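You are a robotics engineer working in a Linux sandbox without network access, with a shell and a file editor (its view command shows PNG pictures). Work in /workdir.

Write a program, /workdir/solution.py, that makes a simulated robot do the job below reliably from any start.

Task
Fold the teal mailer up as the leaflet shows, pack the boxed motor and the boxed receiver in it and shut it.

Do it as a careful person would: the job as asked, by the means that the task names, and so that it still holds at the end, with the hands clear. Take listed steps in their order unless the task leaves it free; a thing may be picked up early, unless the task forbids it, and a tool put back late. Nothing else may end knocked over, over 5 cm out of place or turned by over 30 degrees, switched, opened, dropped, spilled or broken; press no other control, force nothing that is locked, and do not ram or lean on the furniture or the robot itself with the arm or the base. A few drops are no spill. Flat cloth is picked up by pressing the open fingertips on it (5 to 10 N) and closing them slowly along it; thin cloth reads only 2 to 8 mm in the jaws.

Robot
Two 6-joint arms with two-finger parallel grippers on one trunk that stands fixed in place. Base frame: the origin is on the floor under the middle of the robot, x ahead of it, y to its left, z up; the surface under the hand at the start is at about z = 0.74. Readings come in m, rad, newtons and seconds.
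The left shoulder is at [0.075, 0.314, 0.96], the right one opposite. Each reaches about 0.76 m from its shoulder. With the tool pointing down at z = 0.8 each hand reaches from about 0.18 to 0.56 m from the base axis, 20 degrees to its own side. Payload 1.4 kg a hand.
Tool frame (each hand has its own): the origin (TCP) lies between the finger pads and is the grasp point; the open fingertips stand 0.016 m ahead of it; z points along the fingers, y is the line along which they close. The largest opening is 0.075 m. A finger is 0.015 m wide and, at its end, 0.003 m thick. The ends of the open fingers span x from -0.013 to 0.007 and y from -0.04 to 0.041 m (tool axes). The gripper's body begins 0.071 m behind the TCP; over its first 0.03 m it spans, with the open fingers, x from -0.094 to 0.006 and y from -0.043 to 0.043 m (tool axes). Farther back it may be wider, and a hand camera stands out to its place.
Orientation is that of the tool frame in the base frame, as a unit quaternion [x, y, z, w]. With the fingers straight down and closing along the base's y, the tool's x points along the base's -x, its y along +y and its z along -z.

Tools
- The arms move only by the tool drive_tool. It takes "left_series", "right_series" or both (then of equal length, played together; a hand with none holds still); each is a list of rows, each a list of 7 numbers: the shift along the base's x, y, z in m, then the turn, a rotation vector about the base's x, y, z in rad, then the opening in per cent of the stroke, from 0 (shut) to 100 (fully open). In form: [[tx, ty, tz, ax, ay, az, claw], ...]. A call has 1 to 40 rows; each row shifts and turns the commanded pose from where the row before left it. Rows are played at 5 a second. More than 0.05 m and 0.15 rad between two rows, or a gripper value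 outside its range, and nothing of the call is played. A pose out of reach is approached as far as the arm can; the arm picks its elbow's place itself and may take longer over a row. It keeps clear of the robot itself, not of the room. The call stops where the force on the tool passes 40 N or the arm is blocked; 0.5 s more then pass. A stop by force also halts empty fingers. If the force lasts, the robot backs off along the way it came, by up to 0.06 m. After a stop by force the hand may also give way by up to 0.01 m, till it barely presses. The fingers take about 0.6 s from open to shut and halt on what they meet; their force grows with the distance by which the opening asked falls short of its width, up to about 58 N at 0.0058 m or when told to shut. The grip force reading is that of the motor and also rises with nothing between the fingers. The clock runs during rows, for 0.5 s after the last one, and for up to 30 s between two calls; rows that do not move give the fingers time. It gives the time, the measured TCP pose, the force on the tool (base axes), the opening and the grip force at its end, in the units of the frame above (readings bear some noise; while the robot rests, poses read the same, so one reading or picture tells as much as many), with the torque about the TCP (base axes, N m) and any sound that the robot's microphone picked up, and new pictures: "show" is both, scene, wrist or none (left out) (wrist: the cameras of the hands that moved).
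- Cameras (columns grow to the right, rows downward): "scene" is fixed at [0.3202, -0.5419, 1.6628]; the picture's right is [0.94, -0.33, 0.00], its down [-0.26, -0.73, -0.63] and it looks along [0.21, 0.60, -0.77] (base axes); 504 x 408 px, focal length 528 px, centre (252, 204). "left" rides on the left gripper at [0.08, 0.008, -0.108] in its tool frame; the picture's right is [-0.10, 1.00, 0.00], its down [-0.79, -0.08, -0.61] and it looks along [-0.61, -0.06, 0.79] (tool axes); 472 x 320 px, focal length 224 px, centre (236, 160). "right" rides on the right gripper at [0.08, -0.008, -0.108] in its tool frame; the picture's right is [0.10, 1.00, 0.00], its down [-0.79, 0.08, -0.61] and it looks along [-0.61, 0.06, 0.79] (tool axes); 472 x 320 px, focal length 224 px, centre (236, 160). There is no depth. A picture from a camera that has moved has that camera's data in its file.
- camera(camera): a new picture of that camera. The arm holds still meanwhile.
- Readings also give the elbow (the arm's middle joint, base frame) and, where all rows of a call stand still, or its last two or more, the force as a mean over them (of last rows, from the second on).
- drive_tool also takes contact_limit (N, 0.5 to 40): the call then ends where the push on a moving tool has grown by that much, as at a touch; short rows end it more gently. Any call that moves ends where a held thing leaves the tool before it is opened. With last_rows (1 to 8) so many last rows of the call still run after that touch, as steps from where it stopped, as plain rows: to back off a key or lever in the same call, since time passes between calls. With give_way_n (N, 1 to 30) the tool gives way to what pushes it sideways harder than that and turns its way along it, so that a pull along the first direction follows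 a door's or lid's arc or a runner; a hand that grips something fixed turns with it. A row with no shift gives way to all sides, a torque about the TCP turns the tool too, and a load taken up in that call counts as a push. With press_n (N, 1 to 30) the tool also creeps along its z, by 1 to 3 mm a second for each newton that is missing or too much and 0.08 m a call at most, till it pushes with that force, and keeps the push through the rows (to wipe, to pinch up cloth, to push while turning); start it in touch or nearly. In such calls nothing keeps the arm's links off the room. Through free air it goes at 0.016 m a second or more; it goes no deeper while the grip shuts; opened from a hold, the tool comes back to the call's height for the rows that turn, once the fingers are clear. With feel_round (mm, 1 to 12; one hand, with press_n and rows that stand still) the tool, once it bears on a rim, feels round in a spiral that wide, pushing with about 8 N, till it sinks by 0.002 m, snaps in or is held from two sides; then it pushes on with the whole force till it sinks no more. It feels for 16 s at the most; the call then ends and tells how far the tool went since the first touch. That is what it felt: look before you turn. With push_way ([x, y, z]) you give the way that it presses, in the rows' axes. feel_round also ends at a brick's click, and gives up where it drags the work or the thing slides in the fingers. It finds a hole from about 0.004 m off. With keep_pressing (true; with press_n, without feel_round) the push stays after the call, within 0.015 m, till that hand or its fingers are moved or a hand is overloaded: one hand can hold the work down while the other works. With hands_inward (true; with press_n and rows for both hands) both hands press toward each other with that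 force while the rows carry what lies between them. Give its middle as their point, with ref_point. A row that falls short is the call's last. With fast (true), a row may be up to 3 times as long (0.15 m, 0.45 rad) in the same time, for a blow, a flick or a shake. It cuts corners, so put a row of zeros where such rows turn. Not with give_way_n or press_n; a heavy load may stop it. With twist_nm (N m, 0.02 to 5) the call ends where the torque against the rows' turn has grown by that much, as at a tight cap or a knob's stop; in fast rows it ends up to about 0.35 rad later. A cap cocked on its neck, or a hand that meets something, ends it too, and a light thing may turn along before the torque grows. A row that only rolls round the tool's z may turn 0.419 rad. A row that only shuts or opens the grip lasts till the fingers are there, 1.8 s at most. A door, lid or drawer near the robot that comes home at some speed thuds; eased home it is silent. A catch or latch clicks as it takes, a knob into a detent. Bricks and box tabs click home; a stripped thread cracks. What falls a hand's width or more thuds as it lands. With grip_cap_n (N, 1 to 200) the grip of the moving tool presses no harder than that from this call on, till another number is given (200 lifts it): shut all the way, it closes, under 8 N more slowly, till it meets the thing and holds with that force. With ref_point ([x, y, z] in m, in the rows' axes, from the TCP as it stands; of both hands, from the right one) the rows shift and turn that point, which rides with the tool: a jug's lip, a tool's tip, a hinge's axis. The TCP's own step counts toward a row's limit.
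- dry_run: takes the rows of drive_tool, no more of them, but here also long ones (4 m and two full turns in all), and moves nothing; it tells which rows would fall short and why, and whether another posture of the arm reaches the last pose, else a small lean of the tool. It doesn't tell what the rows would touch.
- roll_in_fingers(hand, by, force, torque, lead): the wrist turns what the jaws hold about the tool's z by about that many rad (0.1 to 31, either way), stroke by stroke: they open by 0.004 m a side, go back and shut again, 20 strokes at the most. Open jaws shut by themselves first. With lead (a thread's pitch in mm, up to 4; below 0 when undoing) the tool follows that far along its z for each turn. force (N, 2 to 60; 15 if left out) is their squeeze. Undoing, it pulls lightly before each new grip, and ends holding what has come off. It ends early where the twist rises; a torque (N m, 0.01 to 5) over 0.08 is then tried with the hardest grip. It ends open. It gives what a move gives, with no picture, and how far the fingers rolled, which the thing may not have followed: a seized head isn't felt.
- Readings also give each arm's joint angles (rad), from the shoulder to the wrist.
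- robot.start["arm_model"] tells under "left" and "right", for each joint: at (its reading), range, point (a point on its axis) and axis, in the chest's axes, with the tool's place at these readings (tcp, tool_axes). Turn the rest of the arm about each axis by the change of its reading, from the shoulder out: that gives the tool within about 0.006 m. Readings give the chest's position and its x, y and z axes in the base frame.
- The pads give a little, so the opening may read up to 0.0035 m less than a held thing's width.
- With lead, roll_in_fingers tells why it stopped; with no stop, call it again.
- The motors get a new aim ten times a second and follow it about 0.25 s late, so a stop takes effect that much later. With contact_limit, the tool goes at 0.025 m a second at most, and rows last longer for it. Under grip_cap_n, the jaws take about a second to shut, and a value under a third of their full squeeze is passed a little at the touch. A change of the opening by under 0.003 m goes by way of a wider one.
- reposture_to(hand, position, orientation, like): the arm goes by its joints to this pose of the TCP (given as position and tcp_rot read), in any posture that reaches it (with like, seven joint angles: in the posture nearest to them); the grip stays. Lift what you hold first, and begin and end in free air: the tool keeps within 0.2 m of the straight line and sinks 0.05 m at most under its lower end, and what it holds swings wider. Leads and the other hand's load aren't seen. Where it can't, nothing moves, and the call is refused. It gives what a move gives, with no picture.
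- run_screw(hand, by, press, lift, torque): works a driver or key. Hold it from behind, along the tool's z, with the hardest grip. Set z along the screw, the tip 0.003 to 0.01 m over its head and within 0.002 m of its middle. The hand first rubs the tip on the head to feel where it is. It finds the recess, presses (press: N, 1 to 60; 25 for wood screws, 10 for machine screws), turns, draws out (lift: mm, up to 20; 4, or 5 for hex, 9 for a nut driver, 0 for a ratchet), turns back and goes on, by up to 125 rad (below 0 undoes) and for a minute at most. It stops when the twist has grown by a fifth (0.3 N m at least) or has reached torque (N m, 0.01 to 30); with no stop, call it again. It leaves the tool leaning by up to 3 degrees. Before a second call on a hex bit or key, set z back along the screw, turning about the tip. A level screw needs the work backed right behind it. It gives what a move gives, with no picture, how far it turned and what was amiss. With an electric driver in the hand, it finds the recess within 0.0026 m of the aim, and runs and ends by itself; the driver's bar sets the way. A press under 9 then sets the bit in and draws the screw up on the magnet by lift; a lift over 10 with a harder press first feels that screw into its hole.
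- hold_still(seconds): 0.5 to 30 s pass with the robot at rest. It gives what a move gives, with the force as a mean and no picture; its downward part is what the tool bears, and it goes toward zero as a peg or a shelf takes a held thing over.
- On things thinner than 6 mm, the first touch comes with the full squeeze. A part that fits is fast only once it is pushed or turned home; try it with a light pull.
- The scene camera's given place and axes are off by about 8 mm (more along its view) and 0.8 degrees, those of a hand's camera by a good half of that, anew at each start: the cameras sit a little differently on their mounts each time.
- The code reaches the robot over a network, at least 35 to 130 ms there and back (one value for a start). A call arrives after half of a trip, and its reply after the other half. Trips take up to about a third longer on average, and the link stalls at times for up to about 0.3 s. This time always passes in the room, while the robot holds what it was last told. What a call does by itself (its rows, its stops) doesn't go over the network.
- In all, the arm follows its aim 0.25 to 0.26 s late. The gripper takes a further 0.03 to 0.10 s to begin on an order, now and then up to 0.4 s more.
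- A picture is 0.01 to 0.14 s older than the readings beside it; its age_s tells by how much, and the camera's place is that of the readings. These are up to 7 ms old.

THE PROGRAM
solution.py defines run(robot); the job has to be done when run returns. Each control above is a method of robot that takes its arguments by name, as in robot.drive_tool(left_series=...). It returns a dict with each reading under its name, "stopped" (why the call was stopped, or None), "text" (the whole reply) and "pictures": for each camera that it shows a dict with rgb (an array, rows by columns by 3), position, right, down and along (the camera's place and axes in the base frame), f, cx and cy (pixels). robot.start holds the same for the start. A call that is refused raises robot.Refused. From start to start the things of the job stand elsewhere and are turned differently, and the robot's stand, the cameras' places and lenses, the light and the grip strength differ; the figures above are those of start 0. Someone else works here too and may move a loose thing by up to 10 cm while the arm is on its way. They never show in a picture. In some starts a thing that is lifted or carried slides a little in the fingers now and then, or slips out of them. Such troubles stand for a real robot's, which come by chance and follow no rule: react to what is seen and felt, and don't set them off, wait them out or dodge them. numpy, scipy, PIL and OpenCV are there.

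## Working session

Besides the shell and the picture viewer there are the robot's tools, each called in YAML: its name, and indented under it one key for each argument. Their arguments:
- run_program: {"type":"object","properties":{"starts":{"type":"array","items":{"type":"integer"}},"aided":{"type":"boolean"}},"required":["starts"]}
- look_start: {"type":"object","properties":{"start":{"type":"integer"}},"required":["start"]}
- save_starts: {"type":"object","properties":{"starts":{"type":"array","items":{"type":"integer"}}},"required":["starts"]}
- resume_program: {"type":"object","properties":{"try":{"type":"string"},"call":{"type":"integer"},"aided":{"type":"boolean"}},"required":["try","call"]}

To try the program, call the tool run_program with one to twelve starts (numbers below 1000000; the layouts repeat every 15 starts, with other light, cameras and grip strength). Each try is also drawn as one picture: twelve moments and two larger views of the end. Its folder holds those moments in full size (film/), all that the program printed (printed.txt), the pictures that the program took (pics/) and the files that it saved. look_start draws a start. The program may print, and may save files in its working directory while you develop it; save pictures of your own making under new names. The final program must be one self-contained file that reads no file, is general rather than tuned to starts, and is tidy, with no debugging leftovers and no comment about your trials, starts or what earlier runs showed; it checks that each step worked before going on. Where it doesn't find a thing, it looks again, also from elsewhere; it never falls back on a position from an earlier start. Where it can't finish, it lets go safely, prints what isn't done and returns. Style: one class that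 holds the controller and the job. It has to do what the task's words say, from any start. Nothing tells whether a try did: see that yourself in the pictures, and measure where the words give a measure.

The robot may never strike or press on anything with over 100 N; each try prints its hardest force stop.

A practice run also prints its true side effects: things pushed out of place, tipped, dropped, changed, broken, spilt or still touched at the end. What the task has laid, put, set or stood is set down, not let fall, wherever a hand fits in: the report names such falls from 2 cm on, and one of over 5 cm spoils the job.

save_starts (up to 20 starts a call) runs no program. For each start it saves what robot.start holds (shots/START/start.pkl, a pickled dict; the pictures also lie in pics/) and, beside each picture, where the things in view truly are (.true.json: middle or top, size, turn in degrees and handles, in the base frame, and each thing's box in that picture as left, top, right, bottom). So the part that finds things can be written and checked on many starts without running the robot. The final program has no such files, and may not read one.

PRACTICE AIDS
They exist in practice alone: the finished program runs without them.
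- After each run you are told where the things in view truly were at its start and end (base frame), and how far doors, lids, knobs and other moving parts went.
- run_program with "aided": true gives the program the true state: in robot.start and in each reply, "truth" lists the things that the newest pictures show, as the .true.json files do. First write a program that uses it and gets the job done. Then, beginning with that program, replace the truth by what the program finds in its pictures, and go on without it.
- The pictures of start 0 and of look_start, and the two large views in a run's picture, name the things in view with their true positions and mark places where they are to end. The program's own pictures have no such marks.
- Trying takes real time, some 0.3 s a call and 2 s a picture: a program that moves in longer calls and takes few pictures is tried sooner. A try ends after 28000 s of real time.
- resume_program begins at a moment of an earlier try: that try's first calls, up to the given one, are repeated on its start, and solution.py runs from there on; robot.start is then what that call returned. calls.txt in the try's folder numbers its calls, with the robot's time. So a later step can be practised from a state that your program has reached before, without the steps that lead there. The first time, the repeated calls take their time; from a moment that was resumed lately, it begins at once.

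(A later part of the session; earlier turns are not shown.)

```bash
cd /workdir/src; cat 6_walls.py 8_run.py; cat ../dev/replay.py
```

```text
    # ---- Front and back walls, and their ears ----

    def tipped(self, y, degrees):
        """The mailer's frame when it is tipped about a line on the table; above 0 its lid rises."""
        return self.mailer() @ hinge(X, Y * y, np.radians(degrees))

    def tip_up(self, side, x, degrees):
        """Tip the mailer's front up by pressing the leaning back wall down. Gives the way back."""
        def presser(share, gap=0):
            place = carry(self.lie(side, 'back', self.angle('back') - share * degrees), (x, 90, CARD + 3 + gap))
            return self.at(side, place, attitude(14, 45, 85))

        self.move({side: [presser(0, 40), presser(0, 8)]})
        self.move({side: [presser(share) for share in np.linspace(0, 1, 6)]}, 6)
        return [presser(.5), presser(0, 5), presser(0, 40)]

    def lift_back_ear(self):
        """Pry up the right ear of the back wall."""
        self.hold(LEFT, (10, 20, CARD), attitude(35, 70, 10), 16)
        self.pry(RIGHT, 'back ear', (119, 68, 0), X, attitude(8, 90, 0, -18), 48, 5 + (0, -1, 1)[self.tries % 3])
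        self.note(RIGHT, 'back ear', 11)
        self.move({RIGHT: [self.at(RIGHT, (160, 72, 45), attitude(48, 90, 0, 5), 24)]})
        self.look(RIGHT)
        self.let_go(LEFT, 30)

    def start_back_wall(self):
        """Take the raised ear between the fingers, and lift the back wall by it."""
        axes = attitude(48, 90, 0, 5)
        above = axes[:, 1] * np.sign(axes[2, 1]) * 13

        def scoop(x, z, push=0):
            return self.at(RIGHT, (x, 72, z) + above, axes, 24, -push * X)

        def grip(degrees, opening, back=0):
            self.expect('back', degrees, 5)
            place = carry(self.lie(RIGHT, 'back ear', 42), (97, 72, CARD / 2))
            tool = turn(X, degrees) @ axes
            return self.at(RIGHT, place - back * tool[:, 2], tool, opening)

        self.move({RIGHT: [self.at(RIGHT, (160, 72, 45), axes, 24)]})
        self.hold(LEFT, (-30, 15, CARD), attitude(48, 0, 90), 17)
        self.move({RIGHT: [scoop(140, 22), scoop(126, 4)]})
        self.move({RIGHT: [scoop(102, 3, 1.5)]}, 4)
        self.move({RIGHT: [grip(0, 10), grip(0, 0)]}, 3)
        self.move({RIGHT: [grip(degrees, 0) for degrees in (10, 20, 30, 40)]}, 5)
        self.move({RIGHT: [grip(20, 0), grip(20, 20), grip(20, 20, 45)]}, 6)
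        self.note(RIGHT, 'back ear', 21)
        self.expect('back', 15, 6)
        self.look(RIGHT)
        self.let_go(LEFT, 30)

    def raise_back_wall(self):
        """Reach under the lid and swing it over, so that the back wall folds beyond upright."""
        def poker(degrees, force, gap=0):
            angles = [np.interp(degrees, (15, 60, 90, 120), column)
                      for column in zip((55, 70, 0), (55, 85, 0), (52, 95, 0), (50, 100, 15))]
            self.expect('back', degrees, 8)
            self.expect('lid', force * 7, 4)
            return self.against(RIGHT, 'tuck', (np.interp(degrees, (50, 100), (54, 40)), 198), attitude(*angles),
                                force * np.array([0, -.3, 1]), gap)

        start = self.angle('back')
        under = poker(start, 0, 5)
        self.hold(LEFT, (-30, 15, CARD), attitude(48, 0, 90), 17)
        self.move({RIGHT: [self.shifted(RIGHT, under, (80, -40, 60)), self.shifted(RIGHT, under, (30, -3, 12))]})
        self.move({RIGHT: [under]}, 6)
        self.move({RIGHT: [poker(degrees, 1.5) for degrees in np.linspace(start + 5, 112, 10)]}, 10)
        self.wait(.5 + 4 * self.tries)
        self.log('poked', self.peek(RIGHT))  #D
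        self.move({RIGHT: [poker(*step) for step in [(100, 1.2), (85, .8), (70, .4), (60, 0)]]}, 15)
        self.move({RIGHT: [self.shifted(RIGHT, poker(60, 0), (45, 0, 35)),
                           self.at(RIGHT, (150, 50, 200), attitude(40, 80, 10)),
                           self.at(RIGHT, (190, -20, 130), attitude(35, 70, 20))]})
        self.expect('back', 50, 10)
        self.expect('lid', 8, 5)
        self.let_go(LEFT, 40)
        self.move({LEFT: [self.at(LEFT, (60, 10, 110), attitude(25, 55, 60))]})
        self.look(RIGHT, LEFT)

    def raise_front_wall(self):
        """Tip the mailer, pinch its front wall, and fold that up while bringing the mailer down again."""
        def grip(tip, slope, opening=0, back=0, down=0):
            return self.pinch(RIGHT, 'front', slope - tip, (35, -80), axes, opening, back,
                              origin=self.tipped(44.5, -tip), push=turn(X, tip) @ Z * -down)

        tip, axes = self.angle('back') - 3, attitude(90, 0, 90, -15)
        release = self.tip_up(LEFT, 50, tip)
        self.move({RIGHT: [grip(tip, tip, 50, 70)]})
        self.log('tipped', self.peek(RIGHT, 0))  #D
        self.move({RIGHT: [grip(tip, tip, 50), grip(tip, tip, 25), grip(tip, tip)]}, 8)
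        self.require(self.arms[RIGHT].width > 1.2, 'the fingers missed the front wall')
        self.move({LEFT: release + [self.at(LEFT, (140, 40, 130), attitude(25, 70, 45))]}, 20)
        self.log('pinched', self.arms[RIGHT].width, self.peek(LEFT))  #D
        self.move({RIGHT: [grip(tip * (1 - share), tip + (62 - tip) * min(1, 2 * share), down=3)
                           for share in (.25, .5, .75, 1)]}, 8)
        self.log('down', self.peek(LEFT))  #D
        self.move({RIGHT: [grip(0, slope, down=6) for slope in np.linspace(70, 112, 5)]}, 8)
        self.log('most', self.peek(LEFT))  #D
        self.move({RIGHT: [grip(0, 90, down=3), grip(0, 70, down=1), grip(0, 58),
                           grip(0, 58, 30), grip(0, 58, 30, 60)]}, 12)
        self.expect('front', 56, 8)
        self.look(RIGHT, LEFT, shift=8)

    def crease_front_wall(self):
        """Fold the front wall as far as it goes and hold it there, so that it springs back to near upright."""
        def poker(degrees, force=0, gap=0):
            self.expect('front', degrees, 8)
            return self.against(RIGHT, 'front', (48, -88), attitude(32, 25, 75, -12), force * Z, gap)

        behind = poker(self.angle('front'), gap=6)
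        self.move({LEFT: [self.at(LEFT, (75, 15, 100), attitude(35, 75, 45))]})
        self.hold(LEFT, (30, 25, CARD), attitude(35, 75, 45), 18)
        self.move({RIGHT: [self.shifted(RIGHT, behind, (15, -20, 40)), behind]}, 15)
        self.move({RIGHT: [poker(degrees, 3) for degrees in range(75, 126, 12)]
                   + [poker(132, 4), poker(141, 6 + 1.5 * self.tries)]}, 6)
        self.log('creased', self.peek(LEFT))  #D
        self.wait(12)
        self.move({RIGHT: [poker(degrees, (degrees - 80) / 25) for degrees in range(125, 79, -15)]
                   + [poker(76, gap=6), self.shifted(RIGHT, poker(76, gap=6), (15, -15, 50))]}, 10)
        self.expect('front', 83, 8)
        self.let_go(LEFT, 80)
        self.look(RIGHT, LEFT, shift=8)

    def fold_ear(self, side, wall):
        """Fold an ear nearly flat and hold it there, so that it springs back to square."""
        name, rest = wall + ' ear', self.angle(wall)
        first, last = {'front': [(108, -66, 40, 92, -25, -8)] * 2,
                       'back': [(109, 78, 55, 102, -5, -21), (109, 72, 55, 90, -15, -25)]}[wall]
        start = self.angle((name, side))

        def poker(degrees, force=0, gap=0):
            self.note(side, name, degrees)
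            self.expect(wall, rest + (wall == 'back') * force * 6 * np.cos(np.radians(degrees)), 3)
            x, y, *angles = np.add(first, np.clip(degrees / 45, 0, 1) * np.subtract(last, first))
            return self.against(side, name, (x, y), attitude(*angles), force * Z, gap)

        behind = poker(start, gap=5)
        self.move({side: [self.shifted(side, behind, (60, -10, 50)), self.shifted(side, behind, (32, 0, 6))]})
        self.move({side: [behind]}, 6)
        self.move({side: [poker(degrees, 1.8) for degrees in np.linspace(start + 8, 152, 12)]}, 6)
        self.wait(10)
        self.move({side: [poker(130, 1.1), poker(108, .5), poker(90), poker(82, gap=6)]}, 10)
        self.move({side: [self.shifted(side, poker(82, gap=6), (45, -5, 30))]})
        self.note(side, name, 88)
        self.look(side)

    def pin(self, side, tipped=0):
        """Hold the mailer's floor down for the other hand, after bringing it back from being tipped."""
        def finger(degrees, height, shift=(0, 0, 0), lean=.33, force=0):
            place = carry(np.linalg.inv(self.mailer()) @ self.tipped(44.5, -degrees), (20, 2, height))
            return self.at(side, place + shift, turn(X, -lean * degrees) @ attitude(14, 60, 0), push=-force * Z)

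        self.move({side: [finger(tipped, 9, (12, .6 * tipped - 8, 75), 0), finger(tipped, 17)]})
        self.move({side: [finger(degrees, 8) for degrees in np.linspace(tipped, 0, 4)[:4 if tipped else 1]]
                   + [finger(0, 4.5), finger(0, 4.5, force=16)]}, 6)

    def stand_by(self, side):
        """Take a hand to where it is clear of the mailer and sees it."""
        self.move({side: [self.at(side, (190, -20, 130), attitude(30, 70, 20), origin=self.square_frame(self.state))]})

    def fold_ears(self, side):
        """Fold both ears of one side, while the other hand holds the front wall."""
        self.slide_mailer(self.target)
        rest = self.angle('front')
        self.stand_by(side)
        self.hold_front_wall(-side)
        for wall in ('front', 'back'):
            if self.angle((wall + ' ear', side)) < 75:
                self.fold_ear(side, wall)
        self.release(-side, -44.5, 89 - rest)
        self.expect('front', rest, 5)
        self.inspect()

    def hold_front_wall(self, side, degrees=89):
        """Take the front wall between the fingers, stand it upright and press it down on the table."""
        def grip(degrees, opening=0, back=0, down=0):
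            self.expect('front', degrees, 3)
            return self.pinch(side, 'front', degrees, (38, -80), axes, opening, back, push=-down * Z)

        rest, axes = self.angle('front'), attitude(90, 0, 90, -40)
        self.move({side: [grip(rest, 30, 80), grip(rest, 30, 40)]})
        self.move({side: [grip(rest, 30), grip(rest, 12), grip(rest, 0), grip(rest, 0)]}, 10)
        self.move({side: [grip(degrees, down=3), grip(degrees, down=12)]}, 5)


    # ---- The job ----

    @staticmethod
    def require(condition, trouble):
        if not condition:
            raise Failed(trouble)

    def inspect(self, shift=8):
        """Look at the mailer with both hands, from other places if that does not show it."""
        for number, (place, angles) in enumerate(LID_INSPECTIONS if self.angle('tuck') > 20 else INSPECTIONS):
            origin = self.square_frame(self.state)
            self.travel({side: [self.at(side, place, attitude(*angles), origin=origin)] for side in HANDS})
            cameras = (RIGHT, LEFT, SCENE) if number else (RIGHT, LEFT)
            with suppress(Failed):
                if self.look(*cameras, shift=shift * (1 + number)):
                    return
            self.loosen()
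        raise Failed('the mailer is not as it should be')

    def loosen(self):
        """Allow for creases that do not stand where they were left."""
        fast = [(name, side) for name in WALL_PANELS for side in self.locked]
        for panel in PANELS[1:]:
            self.expect(panel, self.angle(panel), 8 if abs(self.angle(panel)) > 5 and panel not in fast else 2)

    def retreat(self):
        """Let go gently with both hands and draw them back."""
        clear = TABLE + (140 if self.angle('tuck') > 20 else 80)
        for side, arm in self.arms.items():
            opening = min(STROKE, arm.width + 14) if arm.opening < arm.width - 1.2 else arm.opening
            for shift in (0 * Z, 0 * Z, 20 * Z - 35 * arm.goal[:3, 2], max(0, clear - arm.goal[2, 3]) * Z):
                with suppress(Failed):
                    self.move({side: [self.here(side, shift, opening)] * 2}, 12, grip_cap_n=200)
        for side in HANDS:
            self.resume_aim(side)

    def recover(self):
        """After a mishap: get clear, see how the mailer is, and right it if it has tipped onto its back."""
        self.retreat()
        if max(map(self.angle, ('front', 'back'))) < 5:
            with suppress(Failed):
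                self.find_blank()
        loose = self.angle('back') > 30 and not self.locked
        if loose:
            self.expect('back', 44, 8)
        self.loosen()
        try:
            self.inspect()
        except Failed:
            if not loose:
                raise
            self.pin(LEFT, self.angle('back'))
            self.let_go(LEFT, 110)
            self.inspect()

    def achieve(self, aim, step, margin, slack=0, tries=4):
        """Repeat a step until its margin is above 0; at the last try, above minus `slack`."""
        for self.tries in range(tries):
            if margin() > 0:
                break
            try:
                step()
            except Failed as trouble:
                print(f'While trying to {aim}: {trouble}.')
                self.log('TROUBLE', aim, trouble, getattr(MailerJob, 'unreach', '') if 'reach' in str(trouble) else '')  #D
                self.recover()
            self.log('TRY', aim, self.tries, 'margin %.1f' % margin())  #D
        self.require(margin() > -slack, f'could not {aim}')

    def beyond(self, degrees, *panels):
        """The margin by which some creases all stand beyond an angle."""
        return lambda: min(map(self.angle, panels)) - degrees

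    def lay_out(self):
        """Find the blank and the boxes, clear the mat and lay the blank square before the robot."""
        self.find_blank()
        self.calibrate(FIRST_VIEWS)
        views = self.survey(1)
        self.find_blank(views)
        self.map_mat(views + self.survey(2))
        for name in BOXES:
            self.find_box(name, views)
        self.clear_mat()
        self.mark('cleared')  #D
        self.find_blank()
        self.achieve('lay the blank square', self.slide_blank, self.squareness, 10, 12)
        self.calibrate(CLOSE_VIEWS)

    def begin_back_wall(self):
        """The next small step towards getting the back wall off the table."""
        if self.squareness() < -15:
            self.slide_blank()
        elif self.angle(('back ear', RIGHT)) < 8:
            self.lift_back_ear()
        else:
            self.start_back_wall()

    def raise_walls(self):
        self.achieve('lift the back wall', self.begin_back_wall, self.beyond(9, 'back'), tries=10)
        self.achieve('raise the back wall', self.raise_back_wall, self.beyond(44, 'back'), 5)
        self.mark('back')  #D
        self.achieve('raise the front wall', self.raise_front_wall, self.beyond(35, 'front'))
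        self.achieve('stand the front wall upright', self.crease_front_wall, self.beyond(81, 'front'), 6, 3)

    def fold_all_ears(self):
        for side, name in HANDS.items():
            self.achieve(f'fold the {name} ears in', partial(self.fold_ears, side),
                         self.beyond(75, ('front ear', side), ('back ear', side)), 15, 3)

    def lift_strips(self):
        for side, name in HANDS.items():
            self.achieve(f'raise the {name} wall', partial(self.lift_strip, side), self.beyond(25, ('outer', side)))

    def close_wall(self, side):
        """Fold a side strip over the ears and into its slot, while the other hand holds the mailer."""
        self.slide_mailer(self.target)
        self.stand_by(side)
        if side == RIGHT:
            self.hold_back_wall(LEFT)
            if self.angle('lid') > -10:
                self.lean_lid(side)
        else:
            self.clamp(RIGHT)
        self.clicked &= sum(self.strip(side)) > 235
        for _ in range(2):
            if self.clicked:
                break
            self.stand_by(side)
            self.look(side, shift=6)
            self.wrap_strip(side)
            self.seat_tab(side)
        if self.clicked:
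            self.look(side)
            self.press_wall(side)
            self.locked.add(side)
        self.stand_by(side)
        if side == RIGHT:
            self.release(LEFT, 44.5, -10)
            self.expect('back', 79 if self.clicked else 48, 5)
        else:
            self.carry_mailer(RIGHT, self.target)
            self.release(RIGHT)
        self.inspect()

    def close_walls(self):
        self.target = PACKING_PLACE
        for side, name in HANDS.items():
            self.clicked = False
            self.achieve(f'lock the {name} wall', partial(self.close_wall, side),
                         lambda: sum(self.strip(side)) - 240 - 100 * (side not in self.locked), tries=3)
            for panel in WALL_PANELS:
                self.note(side, panel, 90, 1)
            self.mark(name)  #D

    def pack(self):
        for name in BOXES:
            self.achieve(f'put the {name} in the mailer', partial(self.pack_box, name),
                         partial(self.depth_in_mailer, name), tries=9)

    def crease_wing(self, side):
        """Fold a wing of the lid, while the other hand holds the front wall."""
        self.slide_mailer(self.target)
        self.hold_front_wall(-side, self.angle('front'))
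        self.look(side)
        self.fold_wing(side)
        self.stand_by(side)
        self.release(-side)
        self.inspect()

    def fold_flaps(self):
        for side, name in HANDS.items():
            self.achieve(f'fold the {name} wing in', partial(self.crease_wing, side),
                         self.beyond(86, ('wing', side)), 6, 3)
        self.mark('wings')  #D
        self.achieve('fold the tuck flap', self.crease_tuck, self.beyond(55, 'tuck'), 15, 3)
        self.achieve('stand the lid upright', self.tilt_lid, lambda: self.closing() + 17, 8, 2)

    def tuck_in(self):
        self.slide_mailer(self.target)
        self.close_lid(RIGHT)

    def shut(self):
        self.achieve('tuck the lid in', self.tuck_in, lambda: self.closing() - 69, tries=3)
        self.achieve('press the lid down', self.press_lid, lambda: self.closing() - 82, 12, 1)

    def finish(self):
        self.expect('back', min(self.angle('back'), 80), 3)
        self.achieve('square the walls', self.square_up, self.beyond(85, 'front', 'back'), 10, 3)
        self.achieve('press the lid home', self.press_lid, lambda: self.closing() - 85, 3, 3)

    def run(self):
        steps = [('lay out the blank', self.lay_out), ('raise the front and back walls', self.raise_walls),
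                 ('fold the ears', self.fold_all_ears), ('raise the side walls', self.lift_strips),
                 ('lock the side walls', self.close_walls), ('pack the boxes', self.pack),
                 ('fold the wings and the tuck flap', self.fold_flaps), ('shut the lid', self.shut),
                 ('square the mailer', self.finish)]
        for number, (_, step) in enumerate(steps):
            try:
                step()
            except (Failed, self.robot.Refused, ValueError) as reason:
                print(f'Stopped: {reason}. Not done:', '; '.join(name for name, _ in steps[number:]))
                self.log('FAILED', step.__name__, reason, getattr(MailerJob, 'unreach', '') if 'reach' in str(reason) else '')  #D
                self.log(__import__('traceback').format_exc()) if not isinstance(reason, Failed) else 0  #D
                self.retreat()
                self.log('END', self.peek(RIGHT, LEFT, 0))  #D
                return
            self.mark(f's{number + 1}')  #D
        print('The mailer is folded, packed and shut.')
        self.log('END', self.peek(RIGHT, LEFT, 0))  #D
        self.wait(30)  #D
        self.log('END+30', self.peek(RIGHT, LEFT))  #D
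#!/usr/bin/env python3
"replay.py RUN_startS [last_call]: run the dev build (/tmp/t/dev.py) on the pictures of an unaided try; output in /tmp/t/rp"
import os,sys,glob,json,pickle,inspect,numpy as np
from PIL import Image
from scipy.spatial.transform import Rotation
d='/workdir/runs/'+sys.argv[1];S=sys.argv[1].split('start')[1];last=int(sys.argv[2]) if len(sys.argv)>2 else 9999
G={};exec(compile(open('/tmp/t/dev.py').read(),'/tmp/t/dev.py','exec'),G);MJ=G['MailerJob']
out='/tmp/t/rp'+S;os.makedirs(out,exist_ok=True);os.chdir(out)
kinds=[l.split()[3] for l in open(d+'/calls.txt') if l[0].isdigit()]
pics=[p for p in sorted(glob.glob(d+'/pics/*.png')) if '/000_' not in p]
it=iter(pics);pic_of={i:next(it) for i,k in enumerate(kinds) if k=='camera'}
class Done(BaseException):pass
class Rb:
    class Refused(Exception):pass
    start=pickle.load(open(f'/workdir/shots/{S}/start.pkl','rb'));n=0;held={}
    def step(s,kind):
        if s.n>=min(len(kinds),last) or kinds[s.n]!=kind:
            print('out of step at',s.n+1,kind,[f.function for f in inspect.stack()[2:6]]);raise Done
        s.n+=1
    def reading(s):
        r=dict(s.start,stopped=None,text='');fr={f.function:f.frame for f in inspect.stack(0)}
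        for side,arm in job.arms.items():
            tip=job.chain(arm,arm.wanted)[0];k=s.n
            while k<len(kinds) and kinds[k]=='camera':
                if arm.name in pic_of[k]: tip=job.given_camera(json.load(open(pic_of[k][:-3]+'json')))@np.linalg.inv(arm.mount)
                k+=1
            tcp=tip@G['TCP'];r[arm.name+'_position']=tcp[:3,3]/1e3;r[arm.name+'_tcp_rot']=Rotation.from_matrix(tcp[:3,:3]).as_quat()
            r[arm.name+'_joint angles']=np.insert(arm.wanted,2,0)
            if arm.opening>1: s.held[side]=0
            elif 'pick_box' in fr and fr['pick_box'].f_locals['side']==side: s.held[side]=fr['pick_box'].f_locals['grip'].width-1
            elif 'raise_front_wall' in fr and side==1 or 'take_tuck' in fr and side==-1: s.held[side]=2
            r[arm.name+'_gripper_width']=max(arm.opening,s.held.get(side,0))/1e3
        return r
    def drive_tool(s,**k): s.step('drive_tool');return s.reading()
    def reposture_to(s,**k): s.step('reposture_to');return s.reading()
    def hold_still(s,**k): s.step('hold_still')
    def camera(s,camera):
        s.step('camera');p=pic_of[s.n-1]
        if camera not in p: print('other camera at',s.n);raise Done
        return {'pictures':{camera:dict(json.load(open(p[:-3]+'json')),rgb=np.array(Image.open(p).convert('RGB')))}}
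job=MJ(Rb())
try: job.run()
except Done: pass
```

```bash
cd /workdir; sed -i "s/^job=MJ(Rb())/MJ.peek=lambda s,*a:''\njob=MJ(Rb())/" dev/replay.py; cd src; OUT=/tmp/t/dev.py ./mk.py; cd ..; rm -rf /tmp/t/rp300; time python3 dev/replay.py 117_start300 2>&1 | tail -5; grep -n "LOOK\|TRY\|TROUBLE" /tmp/t/rp300/log.txt | tail -30 | cut -c1-330; cat runs/117_start300/printed.txt
```

```text
out of step at 171 camera ['take', 'look', 'inspect', 'fold_ears']
21:72 TRY lay the blank square 0 margin 8.6
26:95 LOOK [1] 0.97/127 [404.    2.1] -89.2 d [-0.4 -0.1] 
28:101 LOOK [1] 0.99/150 [404.7   2.6] -89.5 d [0.7 0.6] Rbe=10
29:102 TRY lift the back wall 0 margin -9.3
30:111 LOOK [1] 0.99/152 [406.3   2.3] -89.5 d [ 1.6 -0.3] back=15 Rbe=22
31:112 TRY lift the back wall 1 margin 6.3
33:124 LOOK [1, -1] 0.96/409 [405.1   2.2] -89.3 d [-1.2 -0.1] back=50 lid=13 Rbe=22
34:124 TRY raise the back wall 0 margin 6.1
40:134 LOOK [1, -1] 0.87/338 [406.    2.7] -89.7 d [0.9 0.5] front=55 back=48 lid=14 Rbe=22
41:134 TRY raise the front wall 0 margin 20.0
43:144 LOOK [1, -1] 0.83/408 [405.9   2.2] -89.2 d [-0.2 -0.5] front=136 back=46 lid=12 Rbe=22
44:144 TRY stand the front wall upright 0 margin 55.5
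48:155 LOOK [1] 0.69/145 [399.3  47.4] -60.3 d [-6.5 45.1] front=89~3 back=45 lid=12 Rfe=88~8 Rbe=22
50:162 LOOK [1] 0.97/143 [358.2  80.5] -67.7 d [-41.2  33.1] front=89~3 back=44 lid=11 Rfe=88~8 Rbe=23
51:169 LOOK [1, -1] 0.55/543 [358.   86.6] -67.1 d [-0.2  6.2] front=118~3 lid=11 Rfe=88~8 Rbe=23
While trying to fold the right ears in: an arm was stopped on its way.
Stopped: could not fold the right ears in. Not done: fold the ears; raise the side walls; lock the side walls; pack the boxes; fold the wings and the tuck flap; shut the lid; square the mailer
real	0m19.497s
user	0m17.464s
sys	0m0.168s
```

```bash
cd /workdir/src; cat dev.py; cat ../dev/bx2.py
```

```text
    # ---- development ----
    calls = 0
    clicked = False
    locked = set()
    tries = 0
    verbose = False
    verbose2 = False
    truth = {}
    out = None

    def log(self, *a):
        if MailerJob.out is None:
            MailerJob.out = open('log.txt', 'w')
        f = lambda v: np.array2string(v, precision=1, suppress_small=True, max_line_width=200) if isinstance(v, np.ndarray) else (f'{v:.2f}' if isinstance(v, float) else str(v))
        print(self.calls, *map(f, a), file=MailerJob.out, flush=True)

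    def keep_truth(self, reply):
        for t in reply.get('truth') or []:
            self.truth[t['name']] = dict(t, call=self.calls)

    def true_angles(self, since):
        out = {}
        for p in PANELS[1:]:
            n = p if isinstance(p, str) else HANDS[p[1]] + ' ' + p[0]
            n = n.replace('wing', 'lid wing').replace('top', 'wall top').replace('outer', 'outer wall').replace('inner', 'inner wall')
            n = {'front': 'front wall', 'back': 'back wall', 'tuck': 'tuck flap'}.get(n, n)
            t = self.truth.get('teal mailer ' + n)
            if t and t['call'] > since:
                out[p] = t['now']
        return out

    @staticmethod
    def short(p):
        return p if isinstance(p, str) else 'RL'[p[1] < 0] + ''.join(w[0] for w in p[0].split())

    def trace(self, paths):
        M = self.mailer()
        if getattr(self, 'leaned', 0) > .03:
            self.log('LEAN', list(paths), np.degrees(self.leaned))
        self.leaned = 0
        for side in paths if self.verbose or self.reading['stopped'] or 'heard' in self.reading['text'] or 'approached' in self.reading['text'] else ():
            arm = self.arms[side]
            mirror = np.array([side, 1, 1])
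            err = (self.true_pose(arm, arm.joints)[:3, 3] - arm.goal[:3, 3]) @ M[:3, :3] * mirror
            ex = [l[:260].replace("out of reach, approached as far as the arm can","OOR") for l in self.reading['text'].split('\n') if not l.startswith(('left_', 'right_', 'left joints', 'right joints', 'time_s', 'chest', 'stops so far'))]
            self.log(' ', arm.name[0], self.tip(side), 'e', err, 'F', self.felt(side) @ M[:3, :3] * mirror, 'w%.0f' % arm.width, *ex, *(['GAP %.0f' % self.gap()] if self.gap() < 35 else []))

    def mark(self, name):
        import pickle
        d = {k: v for k, v in vars(self).items() if k not in ('robot', 'reading', 'panel_map', 'edge_points', 'edge_normals', 'edge_owners', 'edge_is_cut')}
        pickle.dump(d, open(f'mark_{name}.pkl', 'wb'))
        self.log('MARK', name, 't=%.0f' % self.reading['time_s'])

    def overlay(self, view, state, name):
        im = cv2.resize(np.uint8(255 * (view.rgb / 255) ** .8), None, fx=2, fy=2, interpolation=cv2.INTER_CUBIC)
        if hasattr(view, 'hits') and len(view.hits) == len(view.edges.points):
            for p, h in zip(self.visible_edges(view, state).pixels if 0 else view.edges.pixels, view.hits):
                cv2.circle(im, tuple(np.int32((p * 2 + .5) * 8)), 8, (255, 255, 0) if h else (255, 0, 0), -1, shift=3)
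        cv2.drawContours(im, cv2.findContours(cv2.resize(view.hidden, None, fx=2, fy=2), cv2.RETR_LIST, cv2.CHAIN_APPROX_SIMPLE)[0], -1, (120, 120, 255))
        cv2.imwrite(name, im[..., ::-1])

    def save_look(self, views, spread, true):
        import pickle
        vs = [dict(vars(v), rgb=np.uint8(v.rgb), teal=None, tint=None, evidence=None) for v in views]
        pickle.dump((vs, self.state.copy(), spread, true), open(f'look_{self.calls:03d}.pkl', 'wb'))

    def report(self, views, fit, true):
        d = (fit.state[:2] - self.state[:2])
        a = np.degrees(fit.state[3:]); sd = np.degrees(np.sqrt(np.diag(fit.spread)[3:]))
        txt = ' '.join(f"{self.short(p)}={v:.0f}" + (f"~{s:.0f}" if s > 2.5 else '') + (f"({true[p]:.0f})" if p in true else '') for p, v, s in zip(PANELS[1:], a, sd) if abs(v) > 2.5 or abs(true.get(p, 0)) > 1.5)
        self.log('LOOK', [v.side for v in views], '%.2f/%d' % (fit.share, fit.sought.sum()), fit.state[:2], '%.1f' % wrap(np.degrees(fit.state[2])), 'd', d, txt)
        for v in views:
            self.overlay(v, fit.state, f'v{self.calls:03d}_{HANDS.get(v.side, "scene")[0]}.jpg')

    def log_box(self, name, views, score, place, middle, half):
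        t = self.truth.get('boxed ' + name)
        if score < 1.0 and t:
            import pickle
            pickle.dump(([dict(vars(v), rgb=np.uint8(v.rgb), teal=None, tint=None, evidence=None) for v in views], name, middle, half, t, score), open(f'box_{self.calls:03d}_{name}.pkl', 'wb'))
        if place is None:
            return self.log('BOX', name, 'none')
        self.log('BOX', name, [v.side for v in views], '%.2f' % score, place[:2], '%.0f' % np.degrees(place[2]), *([
            'err', place[:2] - np.array(t['centre'][:2]) * 1e3, '%.0f' % wrap(np.degrees(place[2]) - t['yaw'], 90 if name == 'motor' else 180),
            'z', t['foot_top_z'], 'OLD' * (t['call'] < self.calls - 2)] if t else []))

    def peek(self, *sides):
        since = self.calls
        for side in sides:
            self.calls += 1
            self.keep_truth(self.robot.camera(camera=HANDS.get(side, 'scene')))
        t = self.truth.get('teal mailer', {})
        return ' '.join([str(t.get('centre')), str(t.get('yaw'))] + [f'{self.short(p)}={a:.1f}' for p, a in self.true_angles(since).items() if abs(a) > .45])

    _clouds = {}

    def cloud(self, w):
        from scipy.spatial import ConvexHull
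        w = int(round(w / 5) * 5)
        if w not in self._clouds:
            P = []
            for piece in self.hand_shape(w):
                for t in piece[ConvexHull(piece).simplices].astype(float):
                    n = int(max(np.linalg.norm(t[0] - t[1]), np.linalg.norm(t[0] - t[2]), np.linalg.norm(t[1] - t[2])) / 9) + 1
                    P += [t[0] + (t[1] - t[0]) * i / n + (t[2] - t[0]) * j / n for i in range(n + 1) for j in range(n + 1 - i)]
            P = np.array(P)
            self._clouds[w] = P[np.unique(np.round(P / 8), axis=0, return_index=True)[1]]
        return self._clouds[w]

    def body(self, arm, joints):
        pose, p, ax = self.chain(arm, joints)
        links = np.vstack([np.linspace(a, b, 14) for a, b in [(p[2], p[3]), (p[3], p[4]), (p[4], p[5]), (p[4] - 30 * ax[4], p[4] + 30 * ax[4])]])
        return carry(pose, self.cloud(arm.width)), links

    def gap(self, joints=None):
        from scipy.spatial import cKDTree
        if joints is None:
            shift = lambda arm: self.true_pose(arm, arm.joints) @ np.linalg.inv(self.chain(arm, arm.joints)[0])
            a, b = [[carry(shift(arm), q) for q in self.body(arm, arm.joints)] for arm in self.arms.values()]
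        else:
            a, b = [self.body(arm, q) for arm, q in zip(self.arms.values(), joints)]
        return min(cKDTree(a[i]).query(b[k], distance_upper_bound=160)[0].min() - 36 * (i + k) for i in (0, 1) for k in (0, 1))


    def felt(self, side):
        """The force that the tip exerts, from how far the joints trail their aims (base axes)."""
        arm = self.arms[side]
        trail = self.solve(arm, arm.aim, arm.joints)[0] - arm.joints - FRICTION * arm.way
        return np.linalg.lstsq(self.levers(arm, arm.joints) / (STIFFNESS * FRICTION)[:, None],
                               trail / FRICTION, rcond=None)[0]

#!/usr/bin/env python3
"bx2.py name: true/false scores on saved starts and saved box views"
import os;os.environ['OMP_NUM_THREADS']=os.environ['OPENBLAS_NUM_THREADS']='1'
from bx import *
import json
from multiprocessing import Pool
cv2.setNumThreads(1)
name=sys.argv[1]
def rate(job,views,t,middle,half,tag):
    out=[]
    for v in views:
        c=np.array(t['centre'])*1e3;p=job.project(v,c+np.array([(x,y,0) for x in(-28,28) for y in (-28,28)]))
        vis=(job.sample(v.hidden,p,1)==0).all()
        fd=job.spot_box(v,name,middle,half)
        good=[(s,q) for s,q in fd if np.linalg.norm(q[:2]-c[:2])<45];bad=[(s,q) for s,q in fd if np.linalg.norm(q[:2]-c[:2])>=45]
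        s,q=(good+[(0,np.zeros(3))])[0];b,r=(bad+[(0,np.zeros(3))])[0]
        crop=lambda w:cv2.getRectSubPix(np.uint8(v.rgb[...,::-1].copy()),(90,90),tuple(np.clip(job.project(v,np.r_[w[:2],755]),0,(471,319))))
        out.append((tag,v.side,vis,s,b,G['wrap'](np.degrees(q[2])-t['yaw'],90 if name=='motor' else 180),r[:2].round(),crop(c),crop(r)))
    return out
def one(f):
    if 'shots' in f:
        st=pickle.load(open(f+'/start.pkl','rb'))
        class Rb:
            start=st
            def camera(s,camera): return st
        job=MJ(Rb());T={}
        for g in glob.glob(f+'/pics/*.true.json'):
            d=json.load(open(g));T.update({t['name']:t for t in (d['things'] if isinstance(d,dict) else d)})
        t=T.get('boxed '+name)
        return rate(job,[job.take(s) for s in (0,1,-1)],t,np.array([470,0]),520,f[-3:]) if t else []
    views,n,middle,half,t,score=loadb(f)
    return rate(j,views,t,middle,half,f[23:].replace('/box_','-')[:7]) if n==name else []
R=sum(Pool(2).map(one,sorted(glob.glob('/workdir/shots/2??'))+sorted(glob.glob('/workdir/runs/*/box_*.pkl')),2),[])
V=[r for r in R if r[2]];s=np.array([r[3] for r in V]);b=np.array([r[4] for r in R])
print(len(V),'true pct',np.percentile(s,[2,5,10,25,50]).round(2),'false pct',np.percentile(b,[50,90,97,100]).round(2),'yaw err',np.percentile([abs(r[5]) for r in V if r[3]>.6],[50,90,100]).round(1))
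ims=[]
for r,k in [(r,7) for r in sorted(V,key=lambda r:r[3])[:12]]+[(r,8) for r in sorted(R,key=lambda r:-r[4])[:12]]:
    im=cv2.resize(r[k],None,fx=1.3,fy=1.3);cv2.putText(im,f'{r[0]} {r[1]} {r[k-4]:.2f}',(1,10),0,.38,(255,0,255));ims.append(im)
cv2.imwrite('/workdir/pics/a.png',np.vstack([np.hstack(ims[:12]),np.hstack(ims[12:])]))
```

```bash
cd /tmp/t/rp300; python3 -c "
import cv2,numpy as np
a=[cv2.imread(f) for f in ('v144_r.jpg','v144_l.jpg')]
cv2.imwrite('/workdir/pics/a.png',cv2.resize(np.hstack(a),None,fx=.85,fy=.85))"; cat /workdir/dev/lk2.py; cd /workdir; grep -h -B1 "TRY stand the front" runs/11[3-6]*/log.txt | grep LOOK | cut -c1-120
```

```text
#!/usr/bin/env python3
"""lk2.py TAG step : run locate on saved looks, store results; lk2.py cmp A B"""
import sys,pickle,glob,time,numpy as np,os
os.environ['OMP_NUM_THREADS']=os.environ['OPENBLAS_NUM_THREADS']='1'
def one(f):
    views,state,spread,true=load(f);t=time.time()
    for v in views: v.twist=np.zeros(6)
    fit=j.locate(views,state,spread);a=np.degrees(fit.state[2:])
    return f,(fit.share,fit.sought.sum(),fit.state[:3]-state[:3],{j.short(k):a[P.index(k)]-v for k,v in true.items()},time.time()-t)
if sys.argv[1]=='cmp':
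    A,B=[pickle.load(open(f'/tmp/t/lk_{n}.pkl','rb')) for n in sys.argv[2:4]]
    ks=[k for k in A if k in B]
    for R in A,B:
        e=np.array([v for k in ks for v in R[k][3].values()]);s=np.array([R[k][0] for k in ks])
        print(len(ks),'share %.3f'%s.mean(),'<.55',(s<.55).sum(),'<.62',(s<.62).sum(),'err med %.2f'%np.median(abs(e)),'>4',(abs(e)>4).sum(),'>8',(abs(e)>8).sum(),'t %.2f'%np.mean([R[k][4] for k in ks]))
    for k in ks:
        f=lambda r:'%.2f/%d %s %s'%(r[0],r[1],(r[2]*(1,1,57)).round(),' '.join(f'{n}{v:+.0f}' for n,v in r[3].items() if abs(v)>8))
        if B[k][0]<.55 or A[k][0]<.55 or B[k][0]<A[k][0]-.08 or any(abs(v)>8 and abs(A[k][3][n])<6 for n,v in B[k][3].items()): print(k[14:17],k[23:25],k[-7:-4],f(A[k])[:70],' | ',f(B[k])[:70])
else:
    from lk import *
    from multiprocessing import Pool
    import cv2;cv2.setNumThreads(1)
    fs=sorted(glob.glob('/workdir/runs/%s/look_*.pkl'%os.environ.get('R','108_*')))[::int(sys.argv[2])]
    pickle.dump(dict(Pool(2).map(one,fs,4)),open(f'/tmp/t/lk_{sys.argv[1]}.pkl','wb'))
174 LOOK [1, -1] 0.95/395 [408.7   5.3] -91.4 d [ 0.3 -0.4] front=81(81) back=47(47) lid=12(10) Rbe=23
185 LOOK [1, -1] 0.94/364 [409.   5.] -91.2 d [ 0.3 -0.3] front=83(83) back=46(47) lid=12(10) Rbe=23(21)
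172 LOOK [1, -1] 0.92/382 [395.3   1.5] -89.4 d [ 0.7 -0.9] front=83(82) back=46(47) lid=11(9) Rbe=21(19)
175 LOOK [1, -1] 0.90/384 [410.8  -1.7] -88.9 d [ 1.1 -0.8] front=81(82) back=47(47) lid=12(10) Rbe=22
177 LOOK [1, -1] 0.85/393 [404.3   0.3] -88.7 d [ 0.5 -1.3] front=82(82) back=47(46) lid=11(10) Rbe=22
201 LOOK [1, -1] 0.93/375 [384.7  -0.6] -86.9 d [ 0.  -0.7] front=82(82) back=46(47) lid=12(10) Rbe=21
159 LOOK [1, -1] 0.83/403 [413.1   1.5] -87.7 d [ 0.5 -0.6] front=81(82) back=46(47) lid=12(10) Rbe=22
261 LOOK [1, -1] 0.88/386 [365.8  -0.7] -91.4 d [ 0.5 -1.2] front=83(83) back=46(47) lid=12(10) Rbe=22(20)
156 LOOK [1, -1] 0.86/394 [410.1   5.5] -89.6 d [ 0.7 -0.6] front=82(82) back=47(47) lid=11(10) Rbe=22
161 LOOK [1, -1] 0.88/403 [406.8  -0.3] -90.5 d [ 0.4 -1. ] front=81(81) back=46(47) lid=12(10) Rbe=21
164 LOOK [1, -1] 0.95/386 [409.    3.4] -87.9 d [ 0.2 -0.9] front=81(81) back=46(47) lid=13(11) Rbe=25
195 LOOK [1, -1] 0.89/375 [411.    0.1] -88.0 d [ 0.9 -0.9] front=81(81) back=46(46) lid=12(10) Rbe=24(22)
206 LOOK [1, -1] 0.89/371 [411.7  -0.9] -87.8 d [ 0.7 -1. ] front=82(82) back=45(46) lid=12(10) Rbe=24(22)
162 LOOK [1, -1] 0.87/372 [411.4  -1.5] -91.5 d [ 0.4 -0.5] front=81(81) back=46(47) lid=12(10) Rbe=23(20)
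165 LOOK [1, -1] 0.88/390 [405.8   1.8] -89.5 d [ 0.7 -0.6] front=81(82) back=46(47) lid=12(10) Rbe=22
172 LOOK [1, -1] 0.85/389 [406.4   1.9] -88.4 d [ 0.7 -1.2] front=82(82) back=46(47) lid=12(11) Rbe=23
134 LOOK [1, -1] 0.86/391 [406.8   1.3] -87.3 d [ 0.3 -0.6] front=82(82) back=47(47) lid=11(10) Rbe=22
164 LOOK [1, -1] 0.95/346 [407.4   0.6] -90.4 d [ 1.1 -1.3] front=82(82) back=46(47) lid=12(10) Rbe=22
180 LOOK [1, -1] 0.84/366 [412.9  -4.4] -91.2 d [ 0.3 -0.9] front=82(82) back=46(47) lid=12(11) Rbe=22
171 LOOK [1, -1] 0.89/387 [407.   -0.5] -89.0 d [-0.1 -0.9] front=82(82) back=46(47) lid=12(10) Rbe=22
275 LOOK [1, -1] 0.86/396 [369.8  -0.6] -92.6 d [ 0.6 -1.7] front=82(83) back=46(47) lid=11(10) Rbe=21
154 LOOK [1, -1] 0.85/400 [404.6   0.7] -88.3 d [ 0.3 -1.6] front=82(82) back=46(47) lid=11(10) Rbe=22(20)
159 LOOK [1, -1] 0.86/394 [409.9   0.3] -87.7 d [ 0.2 -0.3] front=82(82) back=46(47) lid=12(10) Rbe=22
262 LOOK [1, -1] 0.85/377 [369.8  -2.4] -90.6 d [ 0.4 -1.8] front=81(82) back=46(47) lid=13(12) Rbe=26(23)
161 LOOK [1, -1] 0.84/404 [407.6  -3.5] -89.6 d [ 1.1 -1.4] front=81(82) back=47(47) lid=12(10) Rbe=22
160 LOOK [1, -1] 0.96/365 [413.2   3.7] -86.7 d [ 0.7 -1.1] front=82(82) back=46(47) lid=12(11) Rbe=22(20)
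160 LOOK [1, -1] 0.95/387 [392.5   0.8] -90.6 d [ 0.5 -0.8] front=81(81) back=47(47) lid=12(10) Rbe=22
175 LOOK [1, -1] 0.88/402 [403.6   1.2] -90.4 d [ 0.6 -1. ] front=81(81) back=46(47) lid=12(10) Rbe=22
144 LOOK [1, -1] 0.84/404 [405.9   3.4] -88.1 d [ 1.1 -1.4] front=81(82) back=46(47) lid=11(10) Rbe=22
134 LOOK [1, -1] 0.91/393 [406.1  -0.3] -88.9 d [ 0.2 -0.6] front=82(82) back=46(47) lid=11(10) Rbe=22
235 LOOK [1, -1] 0.85/386 [389.9  -0.3] -86.5 d [-0.  -0.6] front=82(82) back=46(47) lid=12(10) Rbe=22(20)
```

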